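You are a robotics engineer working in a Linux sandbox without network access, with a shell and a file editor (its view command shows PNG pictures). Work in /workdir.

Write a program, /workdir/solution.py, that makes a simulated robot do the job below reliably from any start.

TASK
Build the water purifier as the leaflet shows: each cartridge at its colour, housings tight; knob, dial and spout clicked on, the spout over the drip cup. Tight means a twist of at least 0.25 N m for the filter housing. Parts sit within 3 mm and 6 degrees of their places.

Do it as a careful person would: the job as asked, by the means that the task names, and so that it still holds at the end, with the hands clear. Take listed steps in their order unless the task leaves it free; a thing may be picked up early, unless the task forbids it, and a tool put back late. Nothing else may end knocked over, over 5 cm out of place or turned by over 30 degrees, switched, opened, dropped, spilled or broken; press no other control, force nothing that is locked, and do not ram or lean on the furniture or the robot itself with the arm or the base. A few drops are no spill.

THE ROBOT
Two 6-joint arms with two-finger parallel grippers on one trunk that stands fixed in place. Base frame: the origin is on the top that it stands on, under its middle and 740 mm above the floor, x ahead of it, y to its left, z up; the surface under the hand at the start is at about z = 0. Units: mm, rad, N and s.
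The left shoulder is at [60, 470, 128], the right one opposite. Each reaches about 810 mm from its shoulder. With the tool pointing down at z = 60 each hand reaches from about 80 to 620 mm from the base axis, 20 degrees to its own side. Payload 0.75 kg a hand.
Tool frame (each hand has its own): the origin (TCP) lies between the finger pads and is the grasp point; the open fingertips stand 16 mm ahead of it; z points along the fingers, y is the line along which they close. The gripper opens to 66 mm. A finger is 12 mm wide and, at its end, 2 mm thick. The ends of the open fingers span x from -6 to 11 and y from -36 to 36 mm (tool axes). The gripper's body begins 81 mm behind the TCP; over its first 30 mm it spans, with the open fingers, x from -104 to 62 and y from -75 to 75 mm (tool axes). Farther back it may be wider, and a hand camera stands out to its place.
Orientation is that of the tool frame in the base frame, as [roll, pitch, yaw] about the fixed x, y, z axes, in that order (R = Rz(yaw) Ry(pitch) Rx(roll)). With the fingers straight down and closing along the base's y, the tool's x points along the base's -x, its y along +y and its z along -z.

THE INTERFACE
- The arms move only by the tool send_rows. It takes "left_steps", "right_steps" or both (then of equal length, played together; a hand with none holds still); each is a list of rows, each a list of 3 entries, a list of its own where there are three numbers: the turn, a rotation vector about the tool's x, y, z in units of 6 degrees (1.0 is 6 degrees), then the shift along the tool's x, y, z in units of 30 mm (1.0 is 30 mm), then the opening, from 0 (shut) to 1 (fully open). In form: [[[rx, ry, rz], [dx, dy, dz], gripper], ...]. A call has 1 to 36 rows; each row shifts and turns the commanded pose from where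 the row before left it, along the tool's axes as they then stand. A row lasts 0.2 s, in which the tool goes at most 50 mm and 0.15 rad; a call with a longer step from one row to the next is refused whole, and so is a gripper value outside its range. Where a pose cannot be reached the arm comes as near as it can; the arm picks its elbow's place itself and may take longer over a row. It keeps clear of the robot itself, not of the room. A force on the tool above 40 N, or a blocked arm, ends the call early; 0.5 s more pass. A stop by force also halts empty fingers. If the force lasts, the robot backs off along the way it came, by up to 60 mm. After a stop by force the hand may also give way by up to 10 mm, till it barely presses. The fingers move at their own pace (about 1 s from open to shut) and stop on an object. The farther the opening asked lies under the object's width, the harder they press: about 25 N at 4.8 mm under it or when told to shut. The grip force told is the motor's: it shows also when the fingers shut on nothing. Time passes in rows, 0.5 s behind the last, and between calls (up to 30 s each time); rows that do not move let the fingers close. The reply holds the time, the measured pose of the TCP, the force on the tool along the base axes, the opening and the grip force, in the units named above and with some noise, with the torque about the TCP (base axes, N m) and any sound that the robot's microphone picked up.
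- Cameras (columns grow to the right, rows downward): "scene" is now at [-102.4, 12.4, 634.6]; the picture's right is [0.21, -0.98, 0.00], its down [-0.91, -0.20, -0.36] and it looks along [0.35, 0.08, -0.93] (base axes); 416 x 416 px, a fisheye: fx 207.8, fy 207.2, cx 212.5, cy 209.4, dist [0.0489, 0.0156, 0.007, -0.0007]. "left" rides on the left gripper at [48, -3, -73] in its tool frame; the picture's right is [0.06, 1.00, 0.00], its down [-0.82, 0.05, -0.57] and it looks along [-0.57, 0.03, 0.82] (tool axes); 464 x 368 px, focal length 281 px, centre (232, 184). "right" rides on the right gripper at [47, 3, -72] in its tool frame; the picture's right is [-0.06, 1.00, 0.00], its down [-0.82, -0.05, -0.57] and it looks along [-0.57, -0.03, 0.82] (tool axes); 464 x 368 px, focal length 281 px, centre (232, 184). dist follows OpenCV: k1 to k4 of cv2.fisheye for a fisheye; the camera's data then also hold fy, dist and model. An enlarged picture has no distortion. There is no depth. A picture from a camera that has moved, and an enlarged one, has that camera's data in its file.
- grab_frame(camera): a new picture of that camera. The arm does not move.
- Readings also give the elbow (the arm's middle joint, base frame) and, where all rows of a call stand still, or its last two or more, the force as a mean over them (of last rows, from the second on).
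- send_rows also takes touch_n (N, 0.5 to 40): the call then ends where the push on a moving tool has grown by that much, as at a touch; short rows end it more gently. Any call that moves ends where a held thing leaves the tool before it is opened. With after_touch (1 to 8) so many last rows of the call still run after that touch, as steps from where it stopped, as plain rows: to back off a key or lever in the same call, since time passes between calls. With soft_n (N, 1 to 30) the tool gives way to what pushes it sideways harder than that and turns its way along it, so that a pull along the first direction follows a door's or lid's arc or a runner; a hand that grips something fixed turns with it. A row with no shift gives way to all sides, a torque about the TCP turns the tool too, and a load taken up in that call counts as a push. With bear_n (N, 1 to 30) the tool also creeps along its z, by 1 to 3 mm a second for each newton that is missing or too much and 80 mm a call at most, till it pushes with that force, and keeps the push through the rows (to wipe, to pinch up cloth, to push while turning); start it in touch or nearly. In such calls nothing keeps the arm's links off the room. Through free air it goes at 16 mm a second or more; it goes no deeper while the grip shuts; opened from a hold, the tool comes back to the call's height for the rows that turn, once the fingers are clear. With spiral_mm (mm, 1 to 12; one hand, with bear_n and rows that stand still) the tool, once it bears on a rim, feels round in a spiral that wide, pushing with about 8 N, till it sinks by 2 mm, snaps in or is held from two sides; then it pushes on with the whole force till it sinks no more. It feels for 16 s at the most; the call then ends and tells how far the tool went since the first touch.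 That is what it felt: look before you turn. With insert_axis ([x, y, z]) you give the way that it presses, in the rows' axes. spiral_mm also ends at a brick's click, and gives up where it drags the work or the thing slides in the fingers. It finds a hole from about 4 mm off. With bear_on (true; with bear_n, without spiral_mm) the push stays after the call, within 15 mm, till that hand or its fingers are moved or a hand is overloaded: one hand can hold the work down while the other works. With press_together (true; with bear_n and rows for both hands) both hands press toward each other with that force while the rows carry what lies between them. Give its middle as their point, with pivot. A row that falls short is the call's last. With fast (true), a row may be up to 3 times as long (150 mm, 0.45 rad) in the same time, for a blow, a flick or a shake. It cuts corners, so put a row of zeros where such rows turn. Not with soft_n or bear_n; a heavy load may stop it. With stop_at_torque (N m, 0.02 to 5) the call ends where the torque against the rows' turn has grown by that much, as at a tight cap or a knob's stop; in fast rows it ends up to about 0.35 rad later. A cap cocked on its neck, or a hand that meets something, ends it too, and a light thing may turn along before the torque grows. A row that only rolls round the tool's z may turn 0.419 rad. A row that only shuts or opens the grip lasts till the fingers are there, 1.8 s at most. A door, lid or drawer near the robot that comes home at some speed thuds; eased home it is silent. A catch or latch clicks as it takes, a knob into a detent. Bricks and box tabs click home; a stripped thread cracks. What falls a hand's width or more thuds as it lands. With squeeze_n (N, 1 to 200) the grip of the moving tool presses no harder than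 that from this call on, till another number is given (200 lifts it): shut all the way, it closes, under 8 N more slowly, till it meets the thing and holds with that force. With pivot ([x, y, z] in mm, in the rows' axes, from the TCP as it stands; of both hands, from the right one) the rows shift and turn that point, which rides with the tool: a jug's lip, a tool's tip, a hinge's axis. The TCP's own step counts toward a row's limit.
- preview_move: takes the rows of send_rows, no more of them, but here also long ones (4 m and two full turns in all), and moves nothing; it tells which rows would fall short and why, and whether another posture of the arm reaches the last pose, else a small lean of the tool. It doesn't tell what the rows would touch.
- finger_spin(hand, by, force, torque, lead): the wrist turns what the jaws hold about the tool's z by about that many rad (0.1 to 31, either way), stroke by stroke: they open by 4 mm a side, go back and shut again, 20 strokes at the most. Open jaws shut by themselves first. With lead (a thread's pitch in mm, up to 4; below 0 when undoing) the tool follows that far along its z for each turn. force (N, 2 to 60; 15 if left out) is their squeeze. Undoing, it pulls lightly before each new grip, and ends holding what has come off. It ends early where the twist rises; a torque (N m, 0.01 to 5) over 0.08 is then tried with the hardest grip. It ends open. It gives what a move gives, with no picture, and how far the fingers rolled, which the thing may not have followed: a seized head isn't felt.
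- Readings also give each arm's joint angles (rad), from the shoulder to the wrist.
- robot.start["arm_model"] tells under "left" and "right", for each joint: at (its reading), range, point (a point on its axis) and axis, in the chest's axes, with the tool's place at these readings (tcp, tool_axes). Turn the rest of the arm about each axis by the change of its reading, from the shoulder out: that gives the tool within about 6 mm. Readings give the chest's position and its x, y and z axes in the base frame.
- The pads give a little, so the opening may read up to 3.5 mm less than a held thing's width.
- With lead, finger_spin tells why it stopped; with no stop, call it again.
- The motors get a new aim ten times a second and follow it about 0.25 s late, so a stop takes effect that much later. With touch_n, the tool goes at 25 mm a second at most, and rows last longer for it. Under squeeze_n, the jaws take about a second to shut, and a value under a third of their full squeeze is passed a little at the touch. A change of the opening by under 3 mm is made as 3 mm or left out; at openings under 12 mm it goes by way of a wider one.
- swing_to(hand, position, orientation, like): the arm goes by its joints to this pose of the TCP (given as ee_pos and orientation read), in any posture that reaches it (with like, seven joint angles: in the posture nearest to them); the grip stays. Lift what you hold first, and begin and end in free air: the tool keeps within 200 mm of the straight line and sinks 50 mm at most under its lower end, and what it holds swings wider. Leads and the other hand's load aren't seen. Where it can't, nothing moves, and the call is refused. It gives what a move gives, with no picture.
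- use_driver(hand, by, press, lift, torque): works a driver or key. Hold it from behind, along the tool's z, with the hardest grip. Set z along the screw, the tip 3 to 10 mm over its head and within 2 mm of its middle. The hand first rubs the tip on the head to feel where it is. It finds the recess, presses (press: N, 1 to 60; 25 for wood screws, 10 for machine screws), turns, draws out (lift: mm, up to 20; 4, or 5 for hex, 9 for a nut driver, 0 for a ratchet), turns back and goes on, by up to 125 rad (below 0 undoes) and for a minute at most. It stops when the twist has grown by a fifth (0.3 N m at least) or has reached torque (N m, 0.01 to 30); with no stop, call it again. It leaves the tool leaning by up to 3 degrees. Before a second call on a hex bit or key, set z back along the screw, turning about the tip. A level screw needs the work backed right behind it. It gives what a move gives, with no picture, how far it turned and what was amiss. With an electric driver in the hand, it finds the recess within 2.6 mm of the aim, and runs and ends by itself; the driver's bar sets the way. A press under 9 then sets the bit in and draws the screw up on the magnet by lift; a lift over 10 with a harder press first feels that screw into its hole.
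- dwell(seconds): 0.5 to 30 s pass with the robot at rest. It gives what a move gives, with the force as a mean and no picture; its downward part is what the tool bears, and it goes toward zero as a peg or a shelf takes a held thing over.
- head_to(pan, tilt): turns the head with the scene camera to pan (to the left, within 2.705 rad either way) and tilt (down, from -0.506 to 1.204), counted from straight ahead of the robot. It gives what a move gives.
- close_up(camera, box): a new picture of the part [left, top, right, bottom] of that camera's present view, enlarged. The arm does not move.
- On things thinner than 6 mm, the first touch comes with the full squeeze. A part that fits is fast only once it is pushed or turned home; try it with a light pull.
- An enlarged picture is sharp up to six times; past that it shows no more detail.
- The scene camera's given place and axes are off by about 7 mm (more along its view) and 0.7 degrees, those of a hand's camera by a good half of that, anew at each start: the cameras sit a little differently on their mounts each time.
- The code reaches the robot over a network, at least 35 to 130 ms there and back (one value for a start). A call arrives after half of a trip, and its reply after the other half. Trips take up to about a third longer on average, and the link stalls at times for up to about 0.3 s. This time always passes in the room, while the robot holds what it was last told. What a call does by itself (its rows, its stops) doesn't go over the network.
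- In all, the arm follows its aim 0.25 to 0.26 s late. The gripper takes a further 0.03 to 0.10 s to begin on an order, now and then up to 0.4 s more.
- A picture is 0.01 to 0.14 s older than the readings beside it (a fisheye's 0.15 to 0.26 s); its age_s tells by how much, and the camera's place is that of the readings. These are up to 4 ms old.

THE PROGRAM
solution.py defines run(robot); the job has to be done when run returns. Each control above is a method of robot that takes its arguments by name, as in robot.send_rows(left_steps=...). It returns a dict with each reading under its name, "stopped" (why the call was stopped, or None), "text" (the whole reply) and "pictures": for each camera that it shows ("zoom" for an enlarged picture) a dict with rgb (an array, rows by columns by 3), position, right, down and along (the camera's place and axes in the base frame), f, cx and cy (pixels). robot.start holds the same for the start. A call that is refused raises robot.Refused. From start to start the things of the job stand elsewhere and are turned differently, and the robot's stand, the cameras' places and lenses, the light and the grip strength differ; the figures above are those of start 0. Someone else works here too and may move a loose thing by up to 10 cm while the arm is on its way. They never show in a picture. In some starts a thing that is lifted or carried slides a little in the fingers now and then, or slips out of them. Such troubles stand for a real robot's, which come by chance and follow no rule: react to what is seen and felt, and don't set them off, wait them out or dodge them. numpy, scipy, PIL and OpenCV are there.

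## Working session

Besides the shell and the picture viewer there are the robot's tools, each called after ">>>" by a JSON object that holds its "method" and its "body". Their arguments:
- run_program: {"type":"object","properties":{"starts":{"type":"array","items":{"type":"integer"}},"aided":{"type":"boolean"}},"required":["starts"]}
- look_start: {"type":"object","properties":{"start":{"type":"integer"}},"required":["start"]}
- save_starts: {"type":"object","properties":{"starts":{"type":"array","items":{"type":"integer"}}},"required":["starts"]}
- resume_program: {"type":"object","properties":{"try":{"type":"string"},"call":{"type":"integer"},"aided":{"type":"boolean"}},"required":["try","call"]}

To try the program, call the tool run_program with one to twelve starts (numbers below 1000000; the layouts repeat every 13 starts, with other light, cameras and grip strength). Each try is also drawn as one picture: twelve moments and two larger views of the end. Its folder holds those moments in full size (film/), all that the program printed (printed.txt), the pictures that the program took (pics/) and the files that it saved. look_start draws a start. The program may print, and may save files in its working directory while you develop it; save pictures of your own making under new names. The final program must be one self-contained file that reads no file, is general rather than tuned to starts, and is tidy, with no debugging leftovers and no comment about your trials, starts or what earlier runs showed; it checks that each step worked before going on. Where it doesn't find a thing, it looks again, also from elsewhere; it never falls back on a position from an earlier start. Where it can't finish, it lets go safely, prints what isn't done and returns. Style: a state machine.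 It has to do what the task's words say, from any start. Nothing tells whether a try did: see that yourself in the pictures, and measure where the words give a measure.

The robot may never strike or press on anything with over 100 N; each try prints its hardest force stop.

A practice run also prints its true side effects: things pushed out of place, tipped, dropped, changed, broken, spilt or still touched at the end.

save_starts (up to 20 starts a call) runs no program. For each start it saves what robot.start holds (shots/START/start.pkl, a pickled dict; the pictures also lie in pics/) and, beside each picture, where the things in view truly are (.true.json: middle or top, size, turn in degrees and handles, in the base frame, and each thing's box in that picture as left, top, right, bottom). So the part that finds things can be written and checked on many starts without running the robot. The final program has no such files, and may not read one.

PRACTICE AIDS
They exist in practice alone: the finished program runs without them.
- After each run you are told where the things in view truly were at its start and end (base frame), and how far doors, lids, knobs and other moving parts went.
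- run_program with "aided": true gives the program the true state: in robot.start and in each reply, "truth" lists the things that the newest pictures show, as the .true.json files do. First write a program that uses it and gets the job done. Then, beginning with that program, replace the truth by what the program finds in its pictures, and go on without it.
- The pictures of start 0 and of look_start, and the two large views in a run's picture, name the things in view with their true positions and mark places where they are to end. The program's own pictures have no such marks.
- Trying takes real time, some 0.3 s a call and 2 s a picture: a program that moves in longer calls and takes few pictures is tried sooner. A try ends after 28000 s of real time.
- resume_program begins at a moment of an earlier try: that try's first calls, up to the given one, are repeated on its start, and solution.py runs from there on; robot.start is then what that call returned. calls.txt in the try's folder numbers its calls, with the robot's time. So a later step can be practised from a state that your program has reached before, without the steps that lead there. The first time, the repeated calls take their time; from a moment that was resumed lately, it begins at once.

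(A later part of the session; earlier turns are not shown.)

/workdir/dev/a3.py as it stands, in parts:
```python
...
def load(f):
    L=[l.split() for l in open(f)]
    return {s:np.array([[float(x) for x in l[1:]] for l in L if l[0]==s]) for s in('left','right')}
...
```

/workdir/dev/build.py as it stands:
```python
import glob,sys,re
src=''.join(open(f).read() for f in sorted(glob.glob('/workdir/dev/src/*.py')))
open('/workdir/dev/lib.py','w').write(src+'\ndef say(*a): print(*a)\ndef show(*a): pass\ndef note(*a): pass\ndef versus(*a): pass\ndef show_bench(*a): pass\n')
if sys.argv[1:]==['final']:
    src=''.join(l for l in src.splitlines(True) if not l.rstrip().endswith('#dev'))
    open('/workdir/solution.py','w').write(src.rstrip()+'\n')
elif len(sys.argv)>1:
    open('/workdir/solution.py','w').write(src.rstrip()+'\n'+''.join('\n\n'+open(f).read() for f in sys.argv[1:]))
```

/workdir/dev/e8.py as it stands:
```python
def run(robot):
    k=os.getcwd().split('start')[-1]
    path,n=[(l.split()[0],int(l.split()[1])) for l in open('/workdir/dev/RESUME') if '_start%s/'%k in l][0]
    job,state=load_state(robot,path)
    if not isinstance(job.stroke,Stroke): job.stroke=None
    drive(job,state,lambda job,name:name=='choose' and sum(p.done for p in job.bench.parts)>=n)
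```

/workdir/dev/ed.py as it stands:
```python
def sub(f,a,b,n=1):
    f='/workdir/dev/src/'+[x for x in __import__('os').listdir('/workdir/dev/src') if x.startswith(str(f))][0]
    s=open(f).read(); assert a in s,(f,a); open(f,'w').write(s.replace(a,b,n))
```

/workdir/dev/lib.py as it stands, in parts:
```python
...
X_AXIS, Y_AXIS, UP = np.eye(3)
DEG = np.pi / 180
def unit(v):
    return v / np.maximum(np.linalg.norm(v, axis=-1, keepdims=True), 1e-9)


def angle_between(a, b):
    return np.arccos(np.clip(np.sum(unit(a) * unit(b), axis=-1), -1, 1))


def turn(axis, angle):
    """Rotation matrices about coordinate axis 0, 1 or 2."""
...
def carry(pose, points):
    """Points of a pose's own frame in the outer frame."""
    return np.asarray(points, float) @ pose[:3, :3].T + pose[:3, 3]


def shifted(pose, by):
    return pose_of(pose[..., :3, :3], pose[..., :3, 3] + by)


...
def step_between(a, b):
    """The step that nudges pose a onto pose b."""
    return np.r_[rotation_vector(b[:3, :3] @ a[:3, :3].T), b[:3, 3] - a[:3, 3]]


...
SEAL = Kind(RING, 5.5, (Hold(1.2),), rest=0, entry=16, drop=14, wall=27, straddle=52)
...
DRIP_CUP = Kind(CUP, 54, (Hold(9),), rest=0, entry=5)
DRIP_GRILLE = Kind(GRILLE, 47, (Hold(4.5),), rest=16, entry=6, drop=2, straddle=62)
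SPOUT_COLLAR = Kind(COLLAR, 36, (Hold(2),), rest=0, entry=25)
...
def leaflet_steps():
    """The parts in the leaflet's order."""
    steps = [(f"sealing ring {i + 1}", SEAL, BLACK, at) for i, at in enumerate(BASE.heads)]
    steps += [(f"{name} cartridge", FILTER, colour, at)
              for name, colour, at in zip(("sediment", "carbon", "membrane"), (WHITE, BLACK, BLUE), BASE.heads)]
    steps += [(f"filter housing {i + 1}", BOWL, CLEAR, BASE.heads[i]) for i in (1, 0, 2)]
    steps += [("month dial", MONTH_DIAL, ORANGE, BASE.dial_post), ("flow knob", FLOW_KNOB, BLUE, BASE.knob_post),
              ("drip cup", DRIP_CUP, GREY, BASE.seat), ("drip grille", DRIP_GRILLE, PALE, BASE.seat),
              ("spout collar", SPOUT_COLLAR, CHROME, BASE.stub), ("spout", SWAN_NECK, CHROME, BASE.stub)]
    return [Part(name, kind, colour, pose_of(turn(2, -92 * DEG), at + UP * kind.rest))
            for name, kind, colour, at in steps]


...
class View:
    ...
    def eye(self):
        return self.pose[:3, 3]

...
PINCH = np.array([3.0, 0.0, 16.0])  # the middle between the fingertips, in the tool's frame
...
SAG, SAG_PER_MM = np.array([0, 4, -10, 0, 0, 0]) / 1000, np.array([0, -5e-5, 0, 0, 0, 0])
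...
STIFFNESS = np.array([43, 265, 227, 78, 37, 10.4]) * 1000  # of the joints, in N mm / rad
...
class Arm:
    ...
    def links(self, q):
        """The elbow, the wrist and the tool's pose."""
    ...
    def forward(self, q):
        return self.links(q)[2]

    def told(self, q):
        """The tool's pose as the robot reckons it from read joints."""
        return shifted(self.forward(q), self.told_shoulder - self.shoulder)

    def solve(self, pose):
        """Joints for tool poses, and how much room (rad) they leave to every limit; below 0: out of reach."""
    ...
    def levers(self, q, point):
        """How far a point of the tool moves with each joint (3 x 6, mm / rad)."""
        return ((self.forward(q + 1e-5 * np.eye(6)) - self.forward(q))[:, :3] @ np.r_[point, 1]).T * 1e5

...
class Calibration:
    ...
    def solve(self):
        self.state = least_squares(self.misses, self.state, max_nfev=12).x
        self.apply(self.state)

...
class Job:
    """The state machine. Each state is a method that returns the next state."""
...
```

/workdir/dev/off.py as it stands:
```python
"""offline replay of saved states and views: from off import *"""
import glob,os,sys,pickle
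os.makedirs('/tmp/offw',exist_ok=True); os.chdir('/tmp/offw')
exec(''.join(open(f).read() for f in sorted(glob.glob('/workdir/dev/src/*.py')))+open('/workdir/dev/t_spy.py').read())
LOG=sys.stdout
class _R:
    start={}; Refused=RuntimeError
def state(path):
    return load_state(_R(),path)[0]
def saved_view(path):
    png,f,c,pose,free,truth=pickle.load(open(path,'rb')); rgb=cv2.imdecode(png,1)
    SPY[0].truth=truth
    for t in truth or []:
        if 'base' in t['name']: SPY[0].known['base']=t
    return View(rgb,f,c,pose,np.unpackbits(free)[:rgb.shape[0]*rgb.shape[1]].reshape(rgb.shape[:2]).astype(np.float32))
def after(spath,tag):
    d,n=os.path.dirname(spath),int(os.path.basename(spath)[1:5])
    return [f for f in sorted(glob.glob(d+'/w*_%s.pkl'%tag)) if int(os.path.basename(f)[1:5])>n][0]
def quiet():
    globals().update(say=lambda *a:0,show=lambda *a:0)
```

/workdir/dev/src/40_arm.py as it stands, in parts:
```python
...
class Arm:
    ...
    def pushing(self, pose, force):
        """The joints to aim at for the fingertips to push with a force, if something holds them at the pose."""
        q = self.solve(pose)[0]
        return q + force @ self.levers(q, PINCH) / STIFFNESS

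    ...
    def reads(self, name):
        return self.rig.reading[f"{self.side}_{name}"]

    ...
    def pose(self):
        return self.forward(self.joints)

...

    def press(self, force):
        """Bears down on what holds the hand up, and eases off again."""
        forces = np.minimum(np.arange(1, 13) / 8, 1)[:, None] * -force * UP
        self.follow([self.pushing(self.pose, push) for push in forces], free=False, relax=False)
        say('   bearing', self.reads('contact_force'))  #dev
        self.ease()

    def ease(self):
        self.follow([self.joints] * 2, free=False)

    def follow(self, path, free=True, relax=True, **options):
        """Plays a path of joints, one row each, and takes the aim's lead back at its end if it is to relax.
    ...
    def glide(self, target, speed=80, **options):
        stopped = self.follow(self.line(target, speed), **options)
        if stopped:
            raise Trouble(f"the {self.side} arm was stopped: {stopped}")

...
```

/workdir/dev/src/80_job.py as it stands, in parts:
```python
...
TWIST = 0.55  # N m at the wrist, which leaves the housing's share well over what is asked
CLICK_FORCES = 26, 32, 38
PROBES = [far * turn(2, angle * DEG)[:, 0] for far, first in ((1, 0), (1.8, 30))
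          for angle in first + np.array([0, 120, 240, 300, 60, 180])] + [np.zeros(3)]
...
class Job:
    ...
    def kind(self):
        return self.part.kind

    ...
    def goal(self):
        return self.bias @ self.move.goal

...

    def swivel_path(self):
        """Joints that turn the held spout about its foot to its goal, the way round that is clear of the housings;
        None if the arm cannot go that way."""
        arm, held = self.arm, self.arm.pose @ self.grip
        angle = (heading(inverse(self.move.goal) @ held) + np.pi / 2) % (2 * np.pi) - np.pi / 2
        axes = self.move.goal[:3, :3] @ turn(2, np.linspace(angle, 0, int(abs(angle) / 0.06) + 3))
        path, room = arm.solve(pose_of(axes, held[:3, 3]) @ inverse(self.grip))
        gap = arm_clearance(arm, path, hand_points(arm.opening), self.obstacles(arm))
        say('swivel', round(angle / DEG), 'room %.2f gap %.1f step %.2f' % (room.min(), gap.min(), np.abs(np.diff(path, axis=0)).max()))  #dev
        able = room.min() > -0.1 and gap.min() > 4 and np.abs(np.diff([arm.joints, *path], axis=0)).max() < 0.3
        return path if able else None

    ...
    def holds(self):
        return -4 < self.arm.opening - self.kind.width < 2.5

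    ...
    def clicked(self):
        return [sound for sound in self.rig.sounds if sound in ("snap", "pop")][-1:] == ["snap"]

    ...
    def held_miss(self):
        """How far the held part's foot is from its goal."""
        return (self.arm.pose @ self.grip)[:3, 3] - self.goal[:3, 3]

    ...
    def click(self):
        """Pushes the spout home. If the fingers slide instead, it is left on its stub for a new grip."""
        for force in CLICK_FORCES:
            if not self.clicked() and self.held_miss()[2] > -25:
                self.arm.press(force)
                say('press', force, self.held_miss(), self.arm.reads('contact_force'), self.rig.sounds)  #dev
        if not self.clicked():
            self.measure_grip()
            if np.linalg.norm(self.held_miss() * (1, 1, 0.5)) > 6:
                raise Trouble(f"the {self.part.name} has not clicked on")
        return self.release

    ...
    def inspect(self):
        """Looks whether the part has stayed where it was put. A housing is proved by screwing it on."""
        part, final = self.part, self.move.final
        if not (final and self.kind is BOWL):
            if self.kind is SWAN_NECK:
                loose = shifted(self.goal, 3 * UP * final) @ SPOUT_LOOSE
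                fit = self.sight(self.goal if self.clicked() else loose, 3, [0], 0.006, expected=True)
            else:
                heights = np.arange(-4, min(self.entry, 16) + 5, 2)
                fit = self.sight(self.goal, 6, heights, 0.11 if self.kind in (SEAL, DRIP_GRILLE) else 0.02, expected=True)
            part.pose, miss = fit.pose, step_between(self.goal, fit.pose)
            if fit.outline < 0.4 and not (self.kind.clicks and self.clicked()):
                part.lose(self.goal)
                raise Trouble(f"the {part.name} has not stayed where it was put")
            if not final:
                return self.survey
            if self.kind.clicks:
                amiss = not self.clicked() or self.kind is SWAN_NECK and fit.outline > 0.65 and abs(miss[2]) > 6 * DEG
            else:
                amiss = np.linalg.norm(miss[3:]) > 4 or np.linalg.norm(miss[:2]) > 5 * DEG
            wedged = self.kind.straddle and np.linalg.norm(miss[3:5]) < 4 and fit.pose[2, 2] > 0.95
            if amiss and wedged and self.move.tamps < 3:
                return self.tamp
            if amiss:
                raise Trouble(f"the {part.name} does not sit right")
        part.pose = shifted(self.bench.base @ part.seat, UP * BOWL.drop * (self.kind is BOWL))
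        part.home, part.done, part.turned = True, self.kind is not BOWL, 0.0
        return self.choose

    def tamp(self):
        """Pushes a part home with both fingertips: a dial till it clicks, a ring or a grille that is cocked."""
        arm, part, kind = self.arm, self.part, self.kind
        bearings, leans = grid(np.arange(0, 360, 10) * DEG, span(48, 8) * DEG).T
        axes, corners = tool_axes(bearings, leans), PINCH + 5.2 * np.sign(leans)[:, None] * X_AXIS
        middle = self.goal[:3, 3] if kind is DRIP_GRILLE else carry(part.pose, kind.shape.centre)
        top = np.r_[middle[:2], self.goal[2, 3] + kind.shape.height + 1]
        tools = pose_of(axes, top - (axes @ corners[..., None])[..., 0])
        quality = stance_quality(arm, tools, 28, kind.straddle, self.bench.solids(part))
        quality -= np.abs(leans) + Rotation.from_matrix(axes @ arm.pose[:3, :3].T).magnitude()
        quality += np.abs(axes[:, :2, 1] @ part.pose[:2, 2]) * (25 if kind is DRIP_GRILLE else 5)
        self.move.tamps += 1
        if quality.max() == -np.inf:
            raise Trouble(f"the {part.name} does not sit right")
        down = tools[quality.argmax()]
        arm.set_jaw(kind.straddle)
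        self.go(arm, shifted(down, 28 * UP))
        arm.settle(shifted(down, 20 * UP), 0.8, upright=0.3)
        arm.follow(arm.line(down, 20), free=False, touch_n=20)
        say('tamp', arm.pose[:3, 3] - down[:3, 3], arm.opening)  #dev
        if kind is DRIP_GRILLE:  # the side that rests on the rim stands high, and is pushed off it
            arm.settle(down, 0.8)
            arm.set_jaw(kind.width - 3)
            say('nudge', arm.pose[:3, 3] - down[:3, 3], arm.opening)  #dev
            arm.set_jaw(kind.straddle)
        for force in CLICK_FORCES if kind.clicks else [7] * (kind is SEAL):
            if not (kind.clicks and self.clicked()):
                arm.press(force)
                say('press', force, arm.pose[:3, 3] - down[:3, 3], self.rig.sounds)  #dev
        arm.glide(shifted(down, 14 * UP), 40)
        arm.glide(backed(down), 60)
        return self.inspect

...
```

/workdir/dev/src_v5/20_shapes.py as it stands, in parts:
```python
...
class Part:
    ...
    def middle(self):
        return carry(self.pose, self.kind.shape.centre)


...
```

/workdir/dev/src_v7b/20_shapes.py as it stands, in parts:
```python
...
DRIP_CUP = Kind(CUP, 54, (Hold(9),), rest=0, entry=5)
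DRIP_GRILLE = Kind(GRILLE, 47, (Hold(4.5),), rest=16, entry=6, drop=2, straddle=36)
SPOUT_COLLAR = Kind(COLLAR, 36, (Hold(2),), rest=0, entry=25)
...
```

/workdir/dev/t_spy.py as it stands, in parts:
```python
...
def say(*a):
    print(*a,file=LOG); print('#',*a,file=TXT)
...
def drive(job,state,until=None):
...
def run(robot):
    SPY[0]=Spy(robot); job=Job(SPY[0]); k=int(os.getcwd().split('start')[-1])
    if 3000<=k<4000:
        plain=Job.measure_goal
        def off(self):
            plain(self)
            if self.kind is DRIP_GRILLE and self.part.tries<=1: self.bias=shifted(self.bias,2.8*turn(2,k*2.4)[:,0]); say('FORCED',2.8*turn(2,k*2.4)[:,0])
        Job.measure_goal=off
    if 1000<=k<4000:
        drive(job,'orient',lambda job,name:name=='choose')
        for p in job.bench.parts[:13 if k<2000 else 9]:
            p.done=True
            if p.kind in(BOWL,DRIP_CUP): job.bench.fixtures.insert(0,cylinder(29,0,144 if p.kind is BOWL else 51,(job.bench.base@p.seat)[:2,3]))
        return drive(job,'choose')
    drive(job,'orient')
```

```bash
cd /workdir/dev; cat > y.py <<'E'
from off import *
quiet()
for d in sorted(glob.glob('/workdir/runs/047_start*')):
    job=state(sorted(glob.glob(d+'/s*_tamp.pkl'))[0]); A={a.side:a for a in job.rig.arms}
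    n=0
    for l in open(d+'/sag.txt'):
        w=l.split(); a=A[w[0]]; v=np.array(w[2:],float); aim,read,last,way,drift,fr=v[:36].reshape(6,6); F=v[36:]
        if F[2]<18: continue
        n+=1
        if n>5: break
        q=read+a.offsets; rad=unit((a.forward(q)[:3,3]-a.shoulder)*(1,1,0)); tan=np.cross(UP,rad); B=np.array([rad,tan,UP])
        L=a.levers(q,PINCH)
        lever=np.linalg.norm(a.links(q)[1][:2]-a.shoulder[:2])
        tau=(aim-read-SAG-lever*SAG_PER_MM)*STIFFNESS
        tau2=(last-read)*STIFFNESS
        f=-np.linalg.solve(L[:,:3].T,tau[:3]); f2=-np.linalg.solve(L[:,:3].T,tau2[:3])
        print(d[-4:],w[0][0],'r %d lean %d'%(lever,angle_between(a.forward(q)[:3,2],-UP)/DEG),'read',(B@F).round(1),'aim',(B@f).round(1),'net',(B@f2).round(1),'wrist resid Nm',((tau2+f2@L)[3:]/1000).round(2),'drift',(drift*1000).round(0)[:3])
E
python3 y.py
```

```text
3000 r r 443 lean 32 read [ 5.3 -0.1 22.1] aim [-4.3 -0.2 31.5] net [-4.4 -0.1 26.2] wrist resid Nm [-0.77  1.    0.01] drift [ 0.  0. -0.]
3000 r r 517 lean 15 read [ 6.8  0.4 24.1] aim [-7.4 -0.  32. ] net [-8.2  0.  27.1] wrist resid Nm [ 0.01  1.61 -0.02] drift [ 1. -1.  0.]
3000 r r 517 lean 15 read [ 6.5 -0.2 27.5] aim [-4.7 -0.1 38.4] net [-5.  -0.1 33.2] wrist resid Nm [-0.14  0.86  0.02] drift [ 0. -0.  0.]
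3000 r r 520 lean 15 read [17.8  0.7 24.8] aim [ 0.8 -0.  29.8] net [ 1.4 -0.  24.4] wrist resid Nm [ 0.04 -0.5  -0.01] drift [-0. -0. -0.]
3000 r r 519 lean 15 read [ 5.9  0.1 29.3] aim [-4.2 -0.  38.2] net [-3.7 -0.  32.8] wrist resid Nm [-0.04  0.57  0.02] drift [-0. -0. -0.]
3001 l r 368 lean 22 read [ 9.7  0.2 24.7] aim [-0.4 -0.  31.4] net [ 2.8 -0.1 24.6] wrist resid Nm [ 0.2  -1.1  -0.07] drift [ 0.  0. -0.]
3001 r r 452 lean 15 read [ 2.8 -0.2 20.8] aim [ 2.4  0.  28.8] net [ 3.2  0.  23.1] wrist resid Nm [-0.07 -0.71 -0.02] drift [-0. -0.  0.]
3003 l r 489 lean 23 read [14.1 -0.3 23.7] aim [ 4.5 -0.1 28.8] net [ 5.1 -0.1 22.9] wrist resid Nm [ 0.37 -0.95 -0.05] drift [0. 0. 1.]
3003 l r 376 lean 15 read [ 5.2 -0.9 21.9] aim [ 2.2 -0.  29.6] net [ 3.9 -0.  21.9] wrist resid Nm [ 0.29 -0.78 -0.02] drift [0. 0. 0.]
3003 l r 322 lean 43 read [ 7.  -2.2 18.3] aim [ 1.3 -0.3 26.5] net [ 1.9 -0.3 20.6] wrist resid Nm [-0.74  0.12  0.05] drift [-0. -0.  0.]
3004 r r 462 lean 23 read [-1.2 -0.5 30.8] aim [-3.7  0.1 33.1] net [-5.3  0.  26.8] wrist resid Nm [-0.14  1.62 -0.01] drift [-0. -0.  0.]
3004 r r 556 lean 24 read [ 9.2 -2.6 29.6] aim [-2.4 -0.  30.5] net [-5.3 -0.1 25.6] wrist resid Nm [-0.38  1.45 -0.01] drift [-0. -0.  1.]
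3004 l r 402 lean 11 read [-2.5 -2.6 19.8] aim [-3.3 -0.9 26. ] net [-3.7 -0.9 19.2] wrist resid Nm [-0.06  1.09  0.  ] drift [-0.  0. -0.]
3004 l r 402 lean 11 read [-1.6 -2.6 23.9] aim [-6.4 -1.  32.8] net [-7.  -1.  26.1] wrist resid Nm [ 0.12  2.04 -0.03] drift [-0.  0. -0.]
3004 l r 400 lean 11 read [-3.4 -2.2 25.8] aim [-13.1  -1.2  38. ] net [-13.8  -1.2  31.3] wrist resid Nm [-0.07  3.94 -0.02] drift [-0.  0. -0.]
3005 r r 573 lean 14 read [11.4  0.3 25.9] aim [-10.1   0.   31.1] net [-9.5  0.  26.8] wrist resid Nm [-0.23  1.77 -0.02] drift [-0. -0. -0.]
3005 r r 417 lean 15 read [ 9.7 -0.3 23.5] aim [-0.9 -0.1 31.4] net [ 1.5 -0.1 24.3] wrist resid Nm [-0.12 -0.34  0.04] drift [ 0.  0. -0.]
3006 r r 425 lean 23 read [ 3.5  0.1 22.9] aim [ 0.3 -0.1 29.9] net [ 0.8 -0.1 24.2] wrist resid Nm [-0.03 -0.19 -0.01] drift [-0. -0.  0.]
3006 r r 485 lean 22 read [ 0.8  0.7 21.4] aim [ 5.7  0.  28.3] net [ 7.7  0.  22.9] wrist resid Nm [ 0.42 -2.17 -0.03] drift [-0.  0. -0.]
3006 r r 487 lean 21 read [ 7.6 -0.3 27.8] aim [ 2.5 -0.1 35.6] net [ 4.4 -0.1 30.2] wrist resid Nm [ 0.03 -1.37  0.01] drift [-0.  0. -0.]
3006 r r 487 lean 20 read [18.  -0.1 32.3] aim [ 0.5 -0.1 42.3] net [ 2.4 -0.1 36.9] wrist resid Nm [-0.07 -0.89  0.1 ] drift [-0.  0. -0.]
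3006 r r 483 lean 22 read [ 5.5 -0.6 22.6] aim [ 0.3 -0.  30.4] net [ 1.5 -0.  24.9] wrist resid Nm [ 0.33 -0.93 -0.04] drift [ 0. -0.  0.]
3008 r r 562 lean 23 read [17.2  0.9 26.1] aim [13.2  0.  25.9] net [11.6  0.1 22.1] wrist resid Nm [-0.01 -2.48 -0.04] drift [ 0. -0.  1.]
3008 r r 419 lean 15 read [ 2.8  0.4 21. ] aim [ 0.6  0.  30.5] net [ 0.9  0.  24.6] wrist resid Nm [-0.21 -0.36  0.  ] drift [ 0. -1.  1.]
3008 r r 421 lean 14 read [ 6.4  0.  25.7] aim [ 2.2  0.2 35.4] net [ 3.3  0.2 29.1] wrist resid Nm [-0.02 -0.73 -0.05] drift [ 0. -0.  0.]
3008 r r 458 lean 5 read [-0.4  0.2 18.5] aim [10.7  0.3 19.2] net [ 9.1  0.3 13.2] wrist resid Nm [-0.01 -1.84  0.02] drift [-0. -1.  1.]
3010 l r 455 lean 15 read [ 6.5 -0.9 22.5] aim [-2.9 -0.  31.2] net [-1.9 -0.  24.9] wrist resid Nm [0.03 0.25 0.02] drift [ 0. -0.  0.]
3010 r r 540 lean 0 read [-0.3  0.2 23.8] aim [ 4.4  0.1 27.4] net [ 2.7  0.1 22.9] wrist resid Nm [-0.05 -0.44  0.02] drift [-0. -1.  1.]
3012 r r 382 lean 16 read [ 8.7 -0.2 23.8] aim [ 0.3 -0.  29.5] net [-0.7 -0.  24.3] wrist resid Nm [-0.16  0.41  0.02] drift [ 0. -0.  0.]
3012 r r 488 lean 7 read [ 6.6 -1.1 25.1] aim [-1.1 -0.  29.7] net [-2.7 -0.  24.7] wrist resid Nm [ 0.41  0.68 -0.01] drift [-0. -1.  1.]
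3012 r r 555 lean 24 read [ 0.4  0.8 19. ] aim [-9.8 -0.  28.6] net [-8.9 -0.1 24.1] wrist resid Nm [0.2  1.8  0.05] drift [-0. -0.  0.]
```

```bash
cd /workdir/dev; cat > y.py <<'E'
from off import *
quiet()
X=[];Y=[];info=[]
for d in sorted(glob.glob('/workdir/runs/047_start*')):
    job=state(sorted(glob.glob(d+'/s*_tamp.pkl'))[0]); A={a.side:a for a in job.rig.arms}
    for l in open(d+'/sag.txt'):
        w=l.split(); a=A[w[0]]; v=np.array(w[2:],float); aim,read,last,way,drift,fr=v[:36].reshape(6,6); F=v[36:]
        if F[2]<14: continue
        q=read; here=a.told(q)
        J=np.stack([step_between(here,t) for t in a.told(q+1e-5*np.eye(6))],1)*1e5
        lever=np.linalg.norm(a.links(q)[1][:2]-a.shoulder[:2])
        e=aim-read-SAG-lever*SAG_PER_MM
        M=-np.linalg.inv(J.T)*e*STIFFNESS
        rad=unit((here[:3,3]-a.shoulder)*(1,1,0)); B=np.array([rad,np.cross(UP,rad),UP])
        X.append(B@M[3:]);Y.append(B@F);info.append((d[-4:],(e*1000).round(0),((last-read)*1000).round(0)))
X=np.array(X);Y=np.array(Y)
k=np.linalg.lstsq(X.reshape(-1,6),Y.ravel(),rcond=None)[0]; print(len(Y),k,k*STIFFNESS/1000,'rms model',(X.sum(-1)-Y).std(0),(X.sum(-1)-Y).mean(0),'fit',(X@k-Y).std(0))
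for i in range(0,len(Y),4): print(info[i][0],Y[i].round(1),X[i].sum(-1).round(1),(X[i]@k).round(1),info[i][1])
E
python3 y.py
```

```text
55 [ 1.79  0.6   0.67  0.21 -0.24 -2.63] [ 77.03 159.8  152.47  16.06  -8.8  -27.36] rms model [9.14 0.98 3.99] [-7.52  0.1   7.69] fit [5.92 0.99 3.63]
3000 [ 5.3 -0.2 22.1] [-6.2  0.7 28.7] [ 1.9 -0.9 21.7] [  1.  59.  39. -37.  27.   2.]
3000 [ 5.9 -0.  29.3] [-5.6 -0.3 36.9] [ 6.3 -0.1 27.3] [ 0. 81. 53. -7. 43.  2.]
3000 [ 4.5 -0.  31.9] [15.2 -0.6 46.3] [21.1 -0.4 33.6] [ 1. 90. 72. -8. 45.  0.]
3000 [13.3 -0.5 27. ] [-5.4 -0.1 31.6] [ 4.6 -0.2 23.1] [ 0. 69. 44. -4. 34. -1.]
3000 [ 8.1 -0.  29.6] [-1.6 -0.3 37.8] [ 9.1 -0.2 27.9] [ 1. 81. 55. -6. 43.  1.]
3001 [ 4.8 -0.8 15.1] [15.  -0.  21.8] [12.   0.3 14.5] [-3. 28. 33.  1.  3.  0.]
3004 [-1.2 -0.5 30.8] [-6.9  1.5 28.9] [-4.   1.4 15.3] [ -1.  49.  26. -20. -35.   0.]
3004 [-3.3 -2.3 25.8] [-18.1  -3.4  26.1] [-9.4 -3.5 16.1] [-12.  51.  23. -14.  -5.   1.]
3005 [ 1.9  0.9 16.8] [ 0.6  0.  19.2] [ 2.6  0.2 13. ] [-0. 32. 26. -7.  6.  2.]
3006 [18.  -0.2 32.3] [ 2.2 -1.  44. ] [11.7 -0.6 32.9] [  1.  88.  66. -19.  55.   9.]
3006 [ 7.5 -0.3 21.7] [ 3.6 -1.  32.9] [ 9.8 -1.1 24.6] [  3.  65.  50. -13.  42.   3.]
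3006 [ 5.7 -0.5 28.4] [ 5.4 -1.3 39.3] [12.7 -1.1 29.6] [  2.  77.  60. -17.  52.   5.]
3008 [ 6.4 -0.  25.7] [ 3.2  0.6 37.4] [ 7.9  0.7 27.5] [-2. 64. 53. 12. 39. -5.]
3012 [ 8.7 -0.2 23.8] [-0.1  0.3 28.8] [ 3.4 -0.7 20.7] [  0.  46.  38. -17.  23.   2.]
```

```bash
cd /workdir/runs; for k in 3001 3004 3005 3006 3008 3010; do echo == $k; awk '/PLAN drip grille/{f=1} /PLAN spout collar/{exit} f' 047_start$k/log.txt | grep  '^FORCED\|^down\|^TRUTH\|^tamp\|^nudge\|^sight\|TROUBLE\|-- .* \(inspect\|tamp\)' | sed 's/ base .*//; s/drip grille//' | head -23 | cut -c1-130; done
```

```text
== 3001
sight  found 0.99/0.98 vis 1.00 [-0.06  0.09 -0.    1.68  0.85 -1.71] truth [ 0.2  0.9 -2.3  0.1  0. ]
FORCED [-0.82  2.68  0.  ]
down to 0 [-0.42  0.3   4.71] [-1.0, 4.9, 0.2]
down to 0 [-0.81  1.04  5.4 ] [-3.6, 12.5, -0.7]
-- 232 inspect 346 real 226
sight  found 0.80/0.74 vis 0.43 [ 3.37 -5.9  -0.01  0.07 -0.08 -0.68] truth [ 1.3  0.8 -3.4  6.7 11. ]
TRUTH  [120. -37.] z[39.0, 59.0] tilt 11 yaw 168
-- 234 tamp 346 real 227
tamp [-0.08  0.74 -7.48] 62.1
nudge [-0.46 -0.3   0.85] 44.1
-- 246 inspect 361 real 237
sight  found 0.93/0.93 vis 0.62 [11.12 -1.39  3.36 -0.64  0.26  2.52] truth [ 1.   0.6 -0.3 11.2 11. ]
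TRUTH  [120. -37.] z[39.0, 59.0] tilt 11 yaw 168
-- 248 tamp 361 real 239
tamp [ 0.27  0.86 -2.92] 62.1
nudge [-0.48  1.3  -3.  ] 44.1
-- 265 inspect 381 real 254
sight  found 0.78/0.82 vis 0.49 [12.52 -1.13  0.12 -0.13  0.5   1.88] truth [ 1.5  0.7 -0.9 12.6 13. ]
TRUTH  [120. -37.] z[38.0, 59.0] tilt 13 yaw 168
-- 267 tamp 381 real 256
tamp [-0.06  0.24 -3.01] 62.1
nudge [-4.58 -0.42 -3.57] 51.9
-- 279 inspect 396 real 269
== 3004
sight  found 0.98/0.99 vis 0.93 [-0.09 -0.13  0.   -3.62  2.9  -3.29] truth [-2.9  2.4 -3.8  0.2  0. ]
FORCED [-2.63  0.97  0.  ]
down to 0 [-0.04 -1.68  3.88] [-0.4, -0.2, 4.2]
down to 0 [ 0.35 -1.82  3.39] [0.9, -1.3, 3.6]
-- 273 inspect 367 real 300
sight  found 0.89/0.89 vis 0.63 [  4.1  -10.65  -0.62   2.51  -0.65  -0.28] truth [-1.8  1.2 -2.9 11.4 15. ]
TRUTH  [122. -34.] z[36.0, 62.0] tilt 15 yaw -217
-- 275 tamp 367 real 301
tamp [ 1.05 -0.28 -0.99] 61.8
nudge [-0.02 -0.22  0.32] 44.0
-- 287 inspect 385 real 314
sight  found 0.79/0.83 vis 0.85 [-0.53 17.63 -0.17  0.44  3.    5.66] truth [-2.7  4.2  2.9 17.7 15. ]
TRUTH  [123. -35.] z[36.0, 61.0] tilt 15 yaw -217
-- 289 tamp 385 real 317
tamp [-0.6   0.66 -1.15] 61.8
nudge [-2.13  0.75  0.12] 44.0
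-- 302 inspect 401 real 328
sight  found 0.79/0.67 vis 0.23 [-3.49 13.39 -1.23  1.56 -5.03 -3.78] truth [-1.9 -3.6 -6.5 13.8 15. ]
TROUBLE inspect the  does not sit right
TRUTH  [123. -35.] z[36.0, 61.0] tilt 15 yaw -217
TROUBLE plan no hand can bring the  to its place
sight  found 0.40/0.40 vis 0.94 [  2.72  -4.04 -18.14  -5.32 -10.6   -2.81] truth [-21.2 -18.6  20.1  90.3  15. ]
sight  found 0.41/0.41 vis 0.87 [ -3.45 -12.48 -26.33  -0.91 -12.95  -6.29] truth [-16.9 -21.6  17.3  82.4  15. ]
== 3005
sight  found 0.88/0.85 vis 1.00 [-0.08  0.19  0.01 -0.95 -0.4  -1.2 ] truth [-0.3 -1.5 -1.7  0.2  0. ]
FORCED [ 1.28 -2.49  0.  ]
down to 0 [-0.49  1.09  2.48] [-0.2, -0.4, -0.7]
down to 0 [-1.23  1.37  1.36] [-1.6, 0.1, -0.1]
-- 247 inspect 374 real 265
sight  found 0.94/0.91 vis 0.63 [-0.18  0.37  9.77 -4.05  0.08  1.57] truth [ 2.2 -1.5  0.8  0.3  0. ]
TROUBLE inspect the  does not sit right
TRUTH  [123. -38.] z[42.0, 51.0] tilt 0 yaw 23
TROUBLE plan no hand can bring the  to its place
sight  found 1.00/1.00 vis 0.64 [-0.48  0.41 -0.15  1.43  0.52 -1.2 ] truth [ 2.1  0.1 -1.8  0.6  0. ]
-- 272 inspect 399 real 312
sight  found 1.00/1.00 vis 0.64 [-0.43  0.38 -0.02 -1.45 -0.59 -1.28] truth [ 2.1  0.1 -1.8  0.6  0. ]
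TRUTH  [123. -38.] z[42.0, 51.0] tilt 0 yaw 23
== 3006
sight  found 0.94/0.93 vis 1.00 [-0.13 -0.11  0.    0.91  2.08 -2.36] truth [-0.8  0.9 -2.9  0.2  0. ]
FORCED [0.74 2.7  0.  ]
down to 0 [ 0.4  -0.76  5.09] [-5.9, 6.9, 1.6]
down to 0 [ 1.39 -1.46  4.49] [-3.3, 5.2, 2.5]
-- 290 inspect 443 real 340
sight  found 0.95/0.91 vis 0.50 [ 3.33 -9.38 -2.01  2.44 -1.92 -1.14] truth [ 0.4  2.  -3.6 10.  14. ]
TRUTH  [124. -36.] z[37.0, 61.0] tilt 14 yaw -60
-- 292 tamp 443 real 341
tamp [-0.77  0.45  1.63] 62.1
nudge [-0.07 -0.55 -0.07] 44.2
-- 312 inspect 467 real 355
sight  found 0.89/0.86 vis 0.69 [ 3.71 -5.08 -0.03  0.49 -1.68  0.38] truth [-0.2  2.1 -2.   6.3 12. ]
TRUTH  [123. -36.] z[38.0, 60.0] tilt 12 yaw -60
-- 314 tamp 467 real 357
tamp [ 1.23 -0.65  0.93] 62.1
nudge [ 0.11 -1.04  1.92] 44.2
-- 327 inspect 485 real 368
sight  found 0.94/0.91 vis 0.44 [ 2.46 -7.95 -1.34  1.4  -2.07 -1.66] truth [ 0.5  1.9 -4.1  8.3 12. ]
TRUTH  [123. -36.] z[38.0, 60.0] tilt 12 yaw -60
-- 329 tamp 485 real 369
tamp [ 1.15 -0.67 -1.26] 62.1
nudge [-0.83  1.43  0.55] 44.2
-- 341 inspect 502 real 378
== 3008
sight  found 0.99/1.00 vis 1.00 [-0.46 -0.1  -0.01  3.45 -0.14 -2.26] truth [ 1.4 -0.9 -2.8  0.6  0. ]
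FORCED [ 2.75 -0.5   0.  ]
down to 0 [-1.92 -0.28  0.  ] [0.9, -4.3, -0.6]
-- 225 inspect 349 real 217
sight  found 0.87/0.81 vis 0.62 [-0.39 -0.14 -0.   -1.55 -1.14 -1.34] truth [ 2.6 -1.5 -2.1  0.4  0. ]
TRUTH  [122. -35.] z[42.0, 51.0] tilt 0 yaw -45
== 3010
sight  found 0.99/1.00 vis 1.00 [ 0.09  0.23 -0.04 -2.28 -0.4  -2.44] truth [-0.1 -3.2 -3.   0.2  0. ]
FORCED [-0.26 -2.79  0.  ]
down to 0 [ 0.5  -2.02  4.96] [1.1, -0.1, 2.2]
down to 0 [ 0.65 -2.38  4.77] [0.3, 0.2, 1.8]
-- 328 inspect 449 real 378
sight  found 0.90/0.93 vis 0.45 [-23.7   -2.6    0.68  -0.32  -2.45   0.7 ] truth [-0.2 -2.8 -1.3 23.8 21. ]
TROUBLE inspect the  does not sit right
TRUTH  [123. -32.] z[33.0, 65.0] tilt 21 yaw 304
TROUBLE plan no hand can bring the  to its place
TROUBLE plan no hand can bring the  to its place
TROUBLE plan no hand can bring the  to its place
TROUBLE plan no hand can bring the  to its place
sight  found 0.80/0.80 vis 1.00 [-17.83  17.57  -1.88   1.32 -10.9   -8.51] truth [-2.8 -7.6 11.1 25.5 21. ]
sight  found 0.80/0.81 vis 0.90 [-13.55   5.85  -1.83   2.3    9.11  -5.79] truth [-0.1  2.5  5.6 15.3 21. ]
sight  found 0.95/0.97 vis 0.50 [-19.2    7.76  -3.71  -0.82  -4.58  -6.  ] truth [-0.3 -0.5 -0.6 20.3 21. ]
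sight  found 0.87/0.86 vis 0.81 [11.24  1.88  0.89  0.52  1.87  0.09] truth [ 0.3  0.5 -0.2  9.4 21. ]
sight  found 0.98/0.89 vis 0.23 [-13.16   3.73  -1.25  -1.46   0.81  -5.11] truth [-0.8  2.3 -5.6 20.9 21. ]
TROUBLE plan no hand can bring the  to its place
sight  found 0.78/0.82 vis 0.95 [  7.02 -13.01   6.59   3.53   5.66  -3.49] truth [-0.8  3.7  6.7 21.6 21. ]
sight  found 0.77/0.82 vis 0.64 [-7.66 12.83 -5.94  0.26 -5.44 -5.92] truth [ 0.5 -1.1  0.8 21.3 21. ]
TROUBLE plan no hand can bring the  to its place
sight  found 0.25/0.23 vis 0.81 [ 3.73  6.79 10.38 -6.82 10.68 -6.53] truth [-14.7  12.5  13.7 123.2  21. ]
sight  found 0.40/0.38 vis 0.68 [-27.7   22.27  -4.61  -7.62 -11.53 -12.25] truth [-16.  -12.2   6.5 150.1  21. ]
```

```bash
cd /workdir/runs; for d in 046_start* 047_start3000 047_start3003 047_start3012; do echo -n "${d#*start}: "; awk '/PLAN drip grille/{f=1} /PLAN spout collar/{exit} !f{next} /^PLAN/{printf " PLAN(%s %s)",$(NF-12+0),""} /^down/{gsub(/[\[\],]/," "); printf " (%.1f %.1f %.1f)",$4,$5,$6} /^TRUTH/{match($0,/tilt [0-9]*/); printf " %s |", substr($0,RSTART,RLENGTH)}' $d/log.txt | cut -c1-330; echo; done; ls 047_start3004/v02[6-9]*; ls 047_start3010/v03[23]*
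```

```text
64:  PLAN(0 ) (-0.1 -1.2 4.2) (-0.6 0.1 3.0) tilt 0 |

65:  PLAN(16 ) (0.2 -0.1 1.9) tilt 0 |

66:  PLAN(0 ) PLAN(48 ) PLAN(48 ) PLAN(48 ) PLAN(48 ) PLAN(48 ) PLAN(48 ) PLAN(48 ) PLAN(48 ) PLAN(48 )

67:  PLAN(24 ) (0.2 1.4 2.5) (0.7 1.2 2.3) tilt 0 |

68:  PLAN(0 ) (0.7 -1.0 2.4) (0.6 -0.6 1.7) tilt 0 |

69:  PLAN(37 ) (-0.5 0.2 1.0) tilt 0 |

70:  PLAN(37 ) (-0.1 -2.0 -0.2) tilt 0 |

71:  PLAN(24 ) (1.9 1.6 4.5) (1.9 1.6 4.3) (0.8 1.4 4.4) (1.1 1.6 4.3) (1.1 2.4 4.9) (2.6 2.2 5.0) (1.4 2.3 4.5) (1.3 2.0 4.6) (1.6 0.4 4.5) (1.7 0.1 4.4) (-0.3 1.8 4.4) (0.2 1.5 4.4) (0.0 1.3 4.8) (0.3 2.8 4.5) (1.6 2.3 5.1) (1.2 1.8 4.6) (1.6 2.6 4.4) (1.7 2.4 4.5) (2.3 1.1 5.1) (2.3 1.2 5.2) (0.9 0.1 5.4) (1.1 1.1 4.7) (1.3 1.7 4

72:  PLAN(24 ) (-1.0 -0.3 1.9) tilt 0 |

73:  PLAN(24 ) (-0.6 -2.2 3.1) (-0.9 -0.7 -0.1) tilt 0 |

3000:  PLAN(8 ) (-0.3 -0.2 1.7) tilt 0 |

3003:  PLAN(8 ) (-0.2 -1.5 4.9) (0.2 -1.5 4.8) tilt 16 | tilt 16 | PLAN(3 ) (-0.9 0.2 0.7) tilt 0 |

3012:  PLAN(8 ) (0.7 -0.3 -1.2)  | PLAN(16 ) (1.8 0.9 3.3) (1.5 0.5 3.4) tilt 0 |

047_start3004/v0260_grip.jpg
047_start3004/v0275_sight.jpg
047_start3004/v0289_sight.jpg
047_start3010/v0321_base.jpg
047_start3010/v0323_grip.jpg
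047_start3010/v0330_sight.jpg
```

```bash
cd /workdir/runs; python3 - <<'E'
import pickle,cv2,numpy as np
ims=[]
for f in ['047_start3004/w0275_sight.pkl','047_start3010/w0330_sight.pkl','047_start3006/w0292_sight.pkl','047_start3001/w0248_sight.pkl','047_start3010/w0323_grip.pkl','047_start3008/w0227_sight.pkl']:
    try: im=cv2.imdecode(pickle.load(open(f,'rb'))[0],1)[...,::-1]
    except Exception as e: print(f,e); continue
    ims.append(cv2.resize(im,(464,368)))
while len(ims)<6: ims.append(ims[0]*0)
cv2.imwrite('/tmp/a.png',np.vstack([np.hstack(ims[:3]),np.hstack(ims[3:])]))
E
```

```text
(no output)
```

View /tmp/a.png

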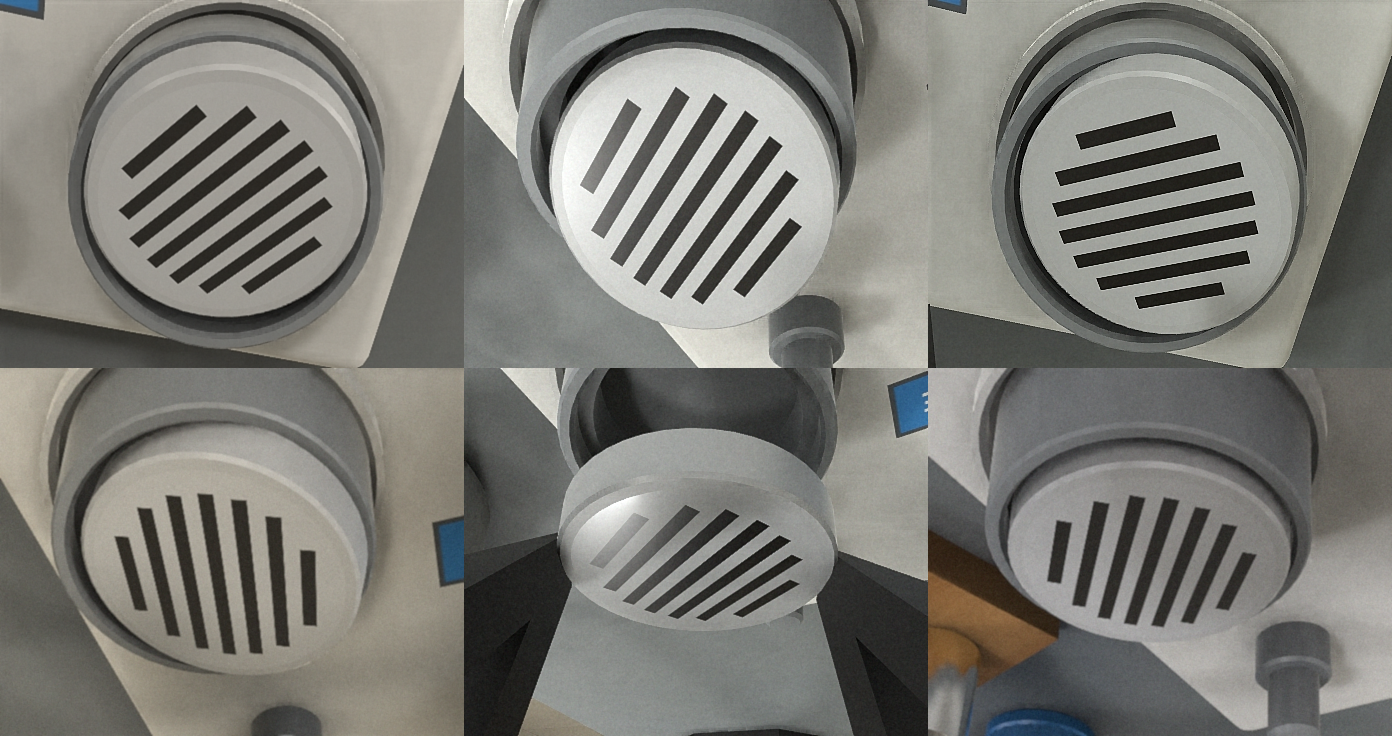

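```bash
cd /workdir/dev; cat > e.py <<'E'
from ed import sub
s=open('src/40_arm.py').read()
a=s.index('    def press(self'); b=s.index('    def ease(self')
sub(40,s[a:b],'''    def press(self, pushes, done=lambda: False):
        """Pushes on what holds the hand up with one force after another, till it is done, and eases off again.
        Where the force is well over the joints' friction, the readings keep it straight."""
        trim = np.zeros(3)
        for push in pushes:
            stopped = self.follow([self.pushing(self.pose, push + trim)] * 4, free=False, relax=False)
            say('   bearing', push, self.reads('contact_force'), self.pose[:3, 3], self.rig.sounds)  #dev
            if stopped or done():
                break
            trim = np.clip(trim + 0.6 * (push + self.reads("contact_force")) * (push[2] < -12), -12, 12)
        self.ease()

    @property
    def outward(self):
        return unit((self.pose[:3, 3] - self.shoulder) * (1, 1, 0))

''')
sub(20,'drop=2, straddle=62)','drop=2, straddle=36)')
sub(80,'CLICK_FORCES = 26, 32, 38\n','# The pushes for a click: downward, and away from the shoulder to free what friction holds.\nCLICK_PUSHES = (8, 0), (16, 0), (22, 0), (26, 0), (29, 0), (31, 4), (31, -4), (34, 3), (34, -3), (35, 0)\n')
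sub(80,'''        for force in CLICK_FORCES:
            if not self.clicked() and self.held_miss()[2] > -25:
                self.arm.press(force)
                say('press', force, self.held_miss(), self.arm.reads('contact_force'), self.rig.sounds)  #dev
        if not self.clicked():
''','''        self.push_to_click()
        if not self.clicked():
''')
sub(80,'''    def swivel_path(self):''','''    def push_to_click(self):
        arm, start = self.arm, self.arm.pose[2, 3]
        if not self.clicked():
            arm.press([out * arm.outward - down * UP for down, out in CLICK_PUSHES],
                      lambda: self.clicked() or arm.pose[2, 3] < start - 28)

    def swivel_path(self):''')
s=open('src/80_job.py').read()
a=s.index('        if kind is DRIP_GRILLE:  # the side that rests'); b=s.index('        arm.glide(shifted(down, 14 * UP), 40)')
sub(80,s[a:b],'''        if kind.clicks:
            self.push_to_click()
        elif kind is SEAL:
            arm.press([-4 * UP, -7 * UP, -7 * UP])
        else:  # the high side is pressed down, and drawn off the cup's rim
            ways = turn(2, np.array([0, 0, 50, -50, 0]) * DEG) @ unit(part.pose[:3, 2] * (1, 1, 0))
            arm.press([-3 * UP] + [2.5 * way + 3.5 * (way @ arm.outward) * arm.outward - 4 * UP for way in ways])
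''')
sub(80,"middle = self.goal[:3, 3] if kind is DRIP_GRILLE else carry(part.pose, kind.shape.centre)\n        top = np.r_[middle[:2], self.goal[2, 3] + kind.shape.height + 1]","top = np.r_[carry(part.pose, kind.shape.centre)[:2], self.goal[2, 3] + kind.shape.height + 1]")
sub(80,"and fit.pose[2, 2] > 0.95\n            if amiss and wedged","and fit.pose[2, 2] > (0.95 if self.kind is SEAL else 0.88)\n            if amiss and wedged")
E
python3 e.py; python3 build.py t_spy.py e8.py; python3 undef.py; cd ../runs; ls 047_start{3001,3004,3006,3010}/s*_inspect.pkl | awk -F/ '{printf "%s ",$0} END{print ""}'
```

```text
unused ['io', 'run', 'sys']
047_start3001/s0094_inspect.pkl 047_start3001/s0107_inspect.pkl 047_start3001/s0150_inspect.pkl 047_start3001/s0161_inspect.pkl 047_start3001/s0193_inspect.pkl 047_start3001/s0232_inspect.pkl 047_start3001/s0246_inspect.pkl 047_start3001/s0265_inspect.pkl 047_start3001/s0279_inspect.pkl 047_start3001/s0325_inspect.pkl 047_start3001/s0366_inspect.pkl 047_start3001/s0409_inspect.pkl 047_start3004/s0076_inspect.pkl 047_start3004/s0088_inspect.pkl 047_start3004/s0120_inspect.pkl 047_start3004/s0132_inspect.pkl 047_start3004/s0198_inspect.pkl 047_start3004/s0234_inspect.pkl 047_start3004/s0273_inspect.pkl 047_start3004/s0287_inspect.pkl 047_start3004/s0302_inspect.pkl 047_start3004/s0344_inspect.pkl 047_start3004/s0380_inspect.pkl 047_start3004/s0440_inspect.pkl 047_start3004/s0519_inspect.pkl 047_start3006/s0084_inspect.pkl 047_start3006/s0095_inspect.pkl 047_start3006/s0128_inspect.pkl 047_start3006/s0142_inspect.pkl 047_start3006/s0157_inspect.pkl 047_start3006/s0173_inspect.pkl 047_start3006/s0209_inspect.pkl 047_start3006/s0223_inspect.pkl 047_start3006/s0258_inspect.pkl 047_start3006/s0290_inspect.pkl 047_start3006/s0312_inspect.pkl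 047_start3006/s0327_inspect.pkl 047_start3006/s0341_inspect.pkl 047_start3006/s0378_inspect.pkl 047_start3006/s0402_inspect.pkl 047_start3006/s0419_inspect.pkl 047_start3006/s0432_inspect.pkl 047_start3006/s0474_inspect.pkl 047_start3006/s0511_inspect.pkl 047_start3006/s0530_inspect.pkl 047_start3006/s0543_inspect.pkl 047_start3006/s0565_inspect.pkl 047_start3006/s0626_inspect.pkl 047_start3006/s0649_inspect.pkl 047_start3006/s0674_inspect.pkl 047_start3010/s0110_inspect.pkl 047_start3010/s0175_inspect.pkl 047_start3010/s0188_inspect.pkl 047_start3010/s0220_inspect.pkl 047_start3010/s0237_inspect.pkl 047_start3010/s0267_inspect.pkl 047_start3010/s0298_inspect.pkl 047_start3010/s0328_inspect.pkl 047_start3010/s0471_inspect.pkl 047_start3010/s0482_inspect.pkl 047_start3010/s0493_inspect.pkl 
```

```bash
cd /workdir/dev; python3 - <<'E'
s=open('t_spy.py').read()
s=s.replace("""        Job.measure_goal=off
""","""        Job.measure_goal=off
        plain_release=Job.release
        def release(self):
            if self.kind is DRIP_GRILLE and self.part.tries<=1 and self.entry: self.bias=shifted(self.bias,-2.8*turn(2,k*2.4)[:,0])
            return plain_release(self)
        Job.release=release
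""")
open('t_spy.py','w').write(s)
s=open('e8.py').read()
s=s.replace("    drive(","    if 3000<=int(k)<3013 and job.kind is DRIP_GRILLE: job.bias=shifted(job.bias,-2.8*turn(2,int(k)*2.4)[:,0])\n    drive(")
open('e8.py','w').write(s)
open('RESUME','w').write(''.join('/workdir/runs/047_start%d/s%04d_inspect.pkl 13\n'%x for x in [(3001,232),(3004,273),(3006,290),(3010,328)])+'/workdir/runs/047_start3000/s0129_inspect.pkl 11\n')
E
python3 build.py t_spy.py e8.py; cd ../runs; for k in 3003 3004 3010; do echo == $k; grep -B4 -A1 'TROUBLE.*out of reach' 047_start$k/log.txt | grep -v seek | cut -c1-210 | head -16; done
```

```text
== 3003
sight month dial found 0.90/0.96 vis 1.00 [ 0.52  0.94 -0.85 -0.04 -2.22  0.51] truth [-5.2 -0.1  0.5  1.1  0. ]
-- 78 grasp 142 real 64
   ! 80 None ["right hand out of reach, approached as far as the arm can: row 2 (row 2: the arm would meet the robot's body; short by 5.0 mm and 0.0 rad)"]
TROUBLE grasp the right arm was stopped: out of reach
-- 81 retreat 146 real 67
--
sight month dial found 0.76/0.81 vis 1.00 [ 1.37  0.53 -0.46  0.78  0.79 -1.56] truth [-4.4  0.5 -1.1  2.4  0. ]
-- 97 grasp 164 real 87
   ! 99 None ["right hand out of reach, approached as far as the arm can: row 7 (row 7: the arm would meet the robot's body; short by 4.0 mm and 0.0 rad)"]
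TROUBLE grasp the right arm was stopped: out of reach
-- 100 retreat 169 real 90
== 3004
sight drip cup found 0.68/0.70 vis 0.97 [-0.11  0.08  0.01 -0.08 -2.58 -2.19] truth [-3.3 -1.3 -2.2  0.1  0. ]
-- 147 grasp 217 real 144
   ! 149 None ["right hand out of reach, approached as far as the arm can: row 6 (row 6: the arm would meet the robot's body; short by 3.0 mm and 0.0 rad)"]
TROUBLE grasp the right arm was stopped: out of reach
-- 150 retreat 222 real 147
--
sight drip cup found 0.65/0.65 vis 0.96 [ 0.1   0.19 -2.55 -0.29 -0.58  0.  ] truth [-3.6 -1.9 -2.2  0.3  0. ]
-- 166 grasp 241 real 166
   ! 168 None ["right hand out of reach, approached as far as the arm can: row 6 (row 6: the arm would meet the robot's body; short by 5.0 mm and 0.0 rad)"]
TROUBLE grasp the right arm was stopped: out of reach
-- 169 retreat 246 real 169
== 3010
sight month dial found 0.86/0.91 vis 1.00 [ 0.11  0.03  0.    0.52 -0.24  0.01] truth [-2.5 -0.1 -1.6  0.5  0. ]
-- 63 grasp 114 real 32
   ! 65 None ["right hand out of reach, approached as far as the arm can: row 6 (row 6: the arm would meet the robot's body; short by 3.0 mm and 0.0 rad)"]
TROUBLE grasp the right arm was stopped: out of reach
-- 66 retreat 118 real 35
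```

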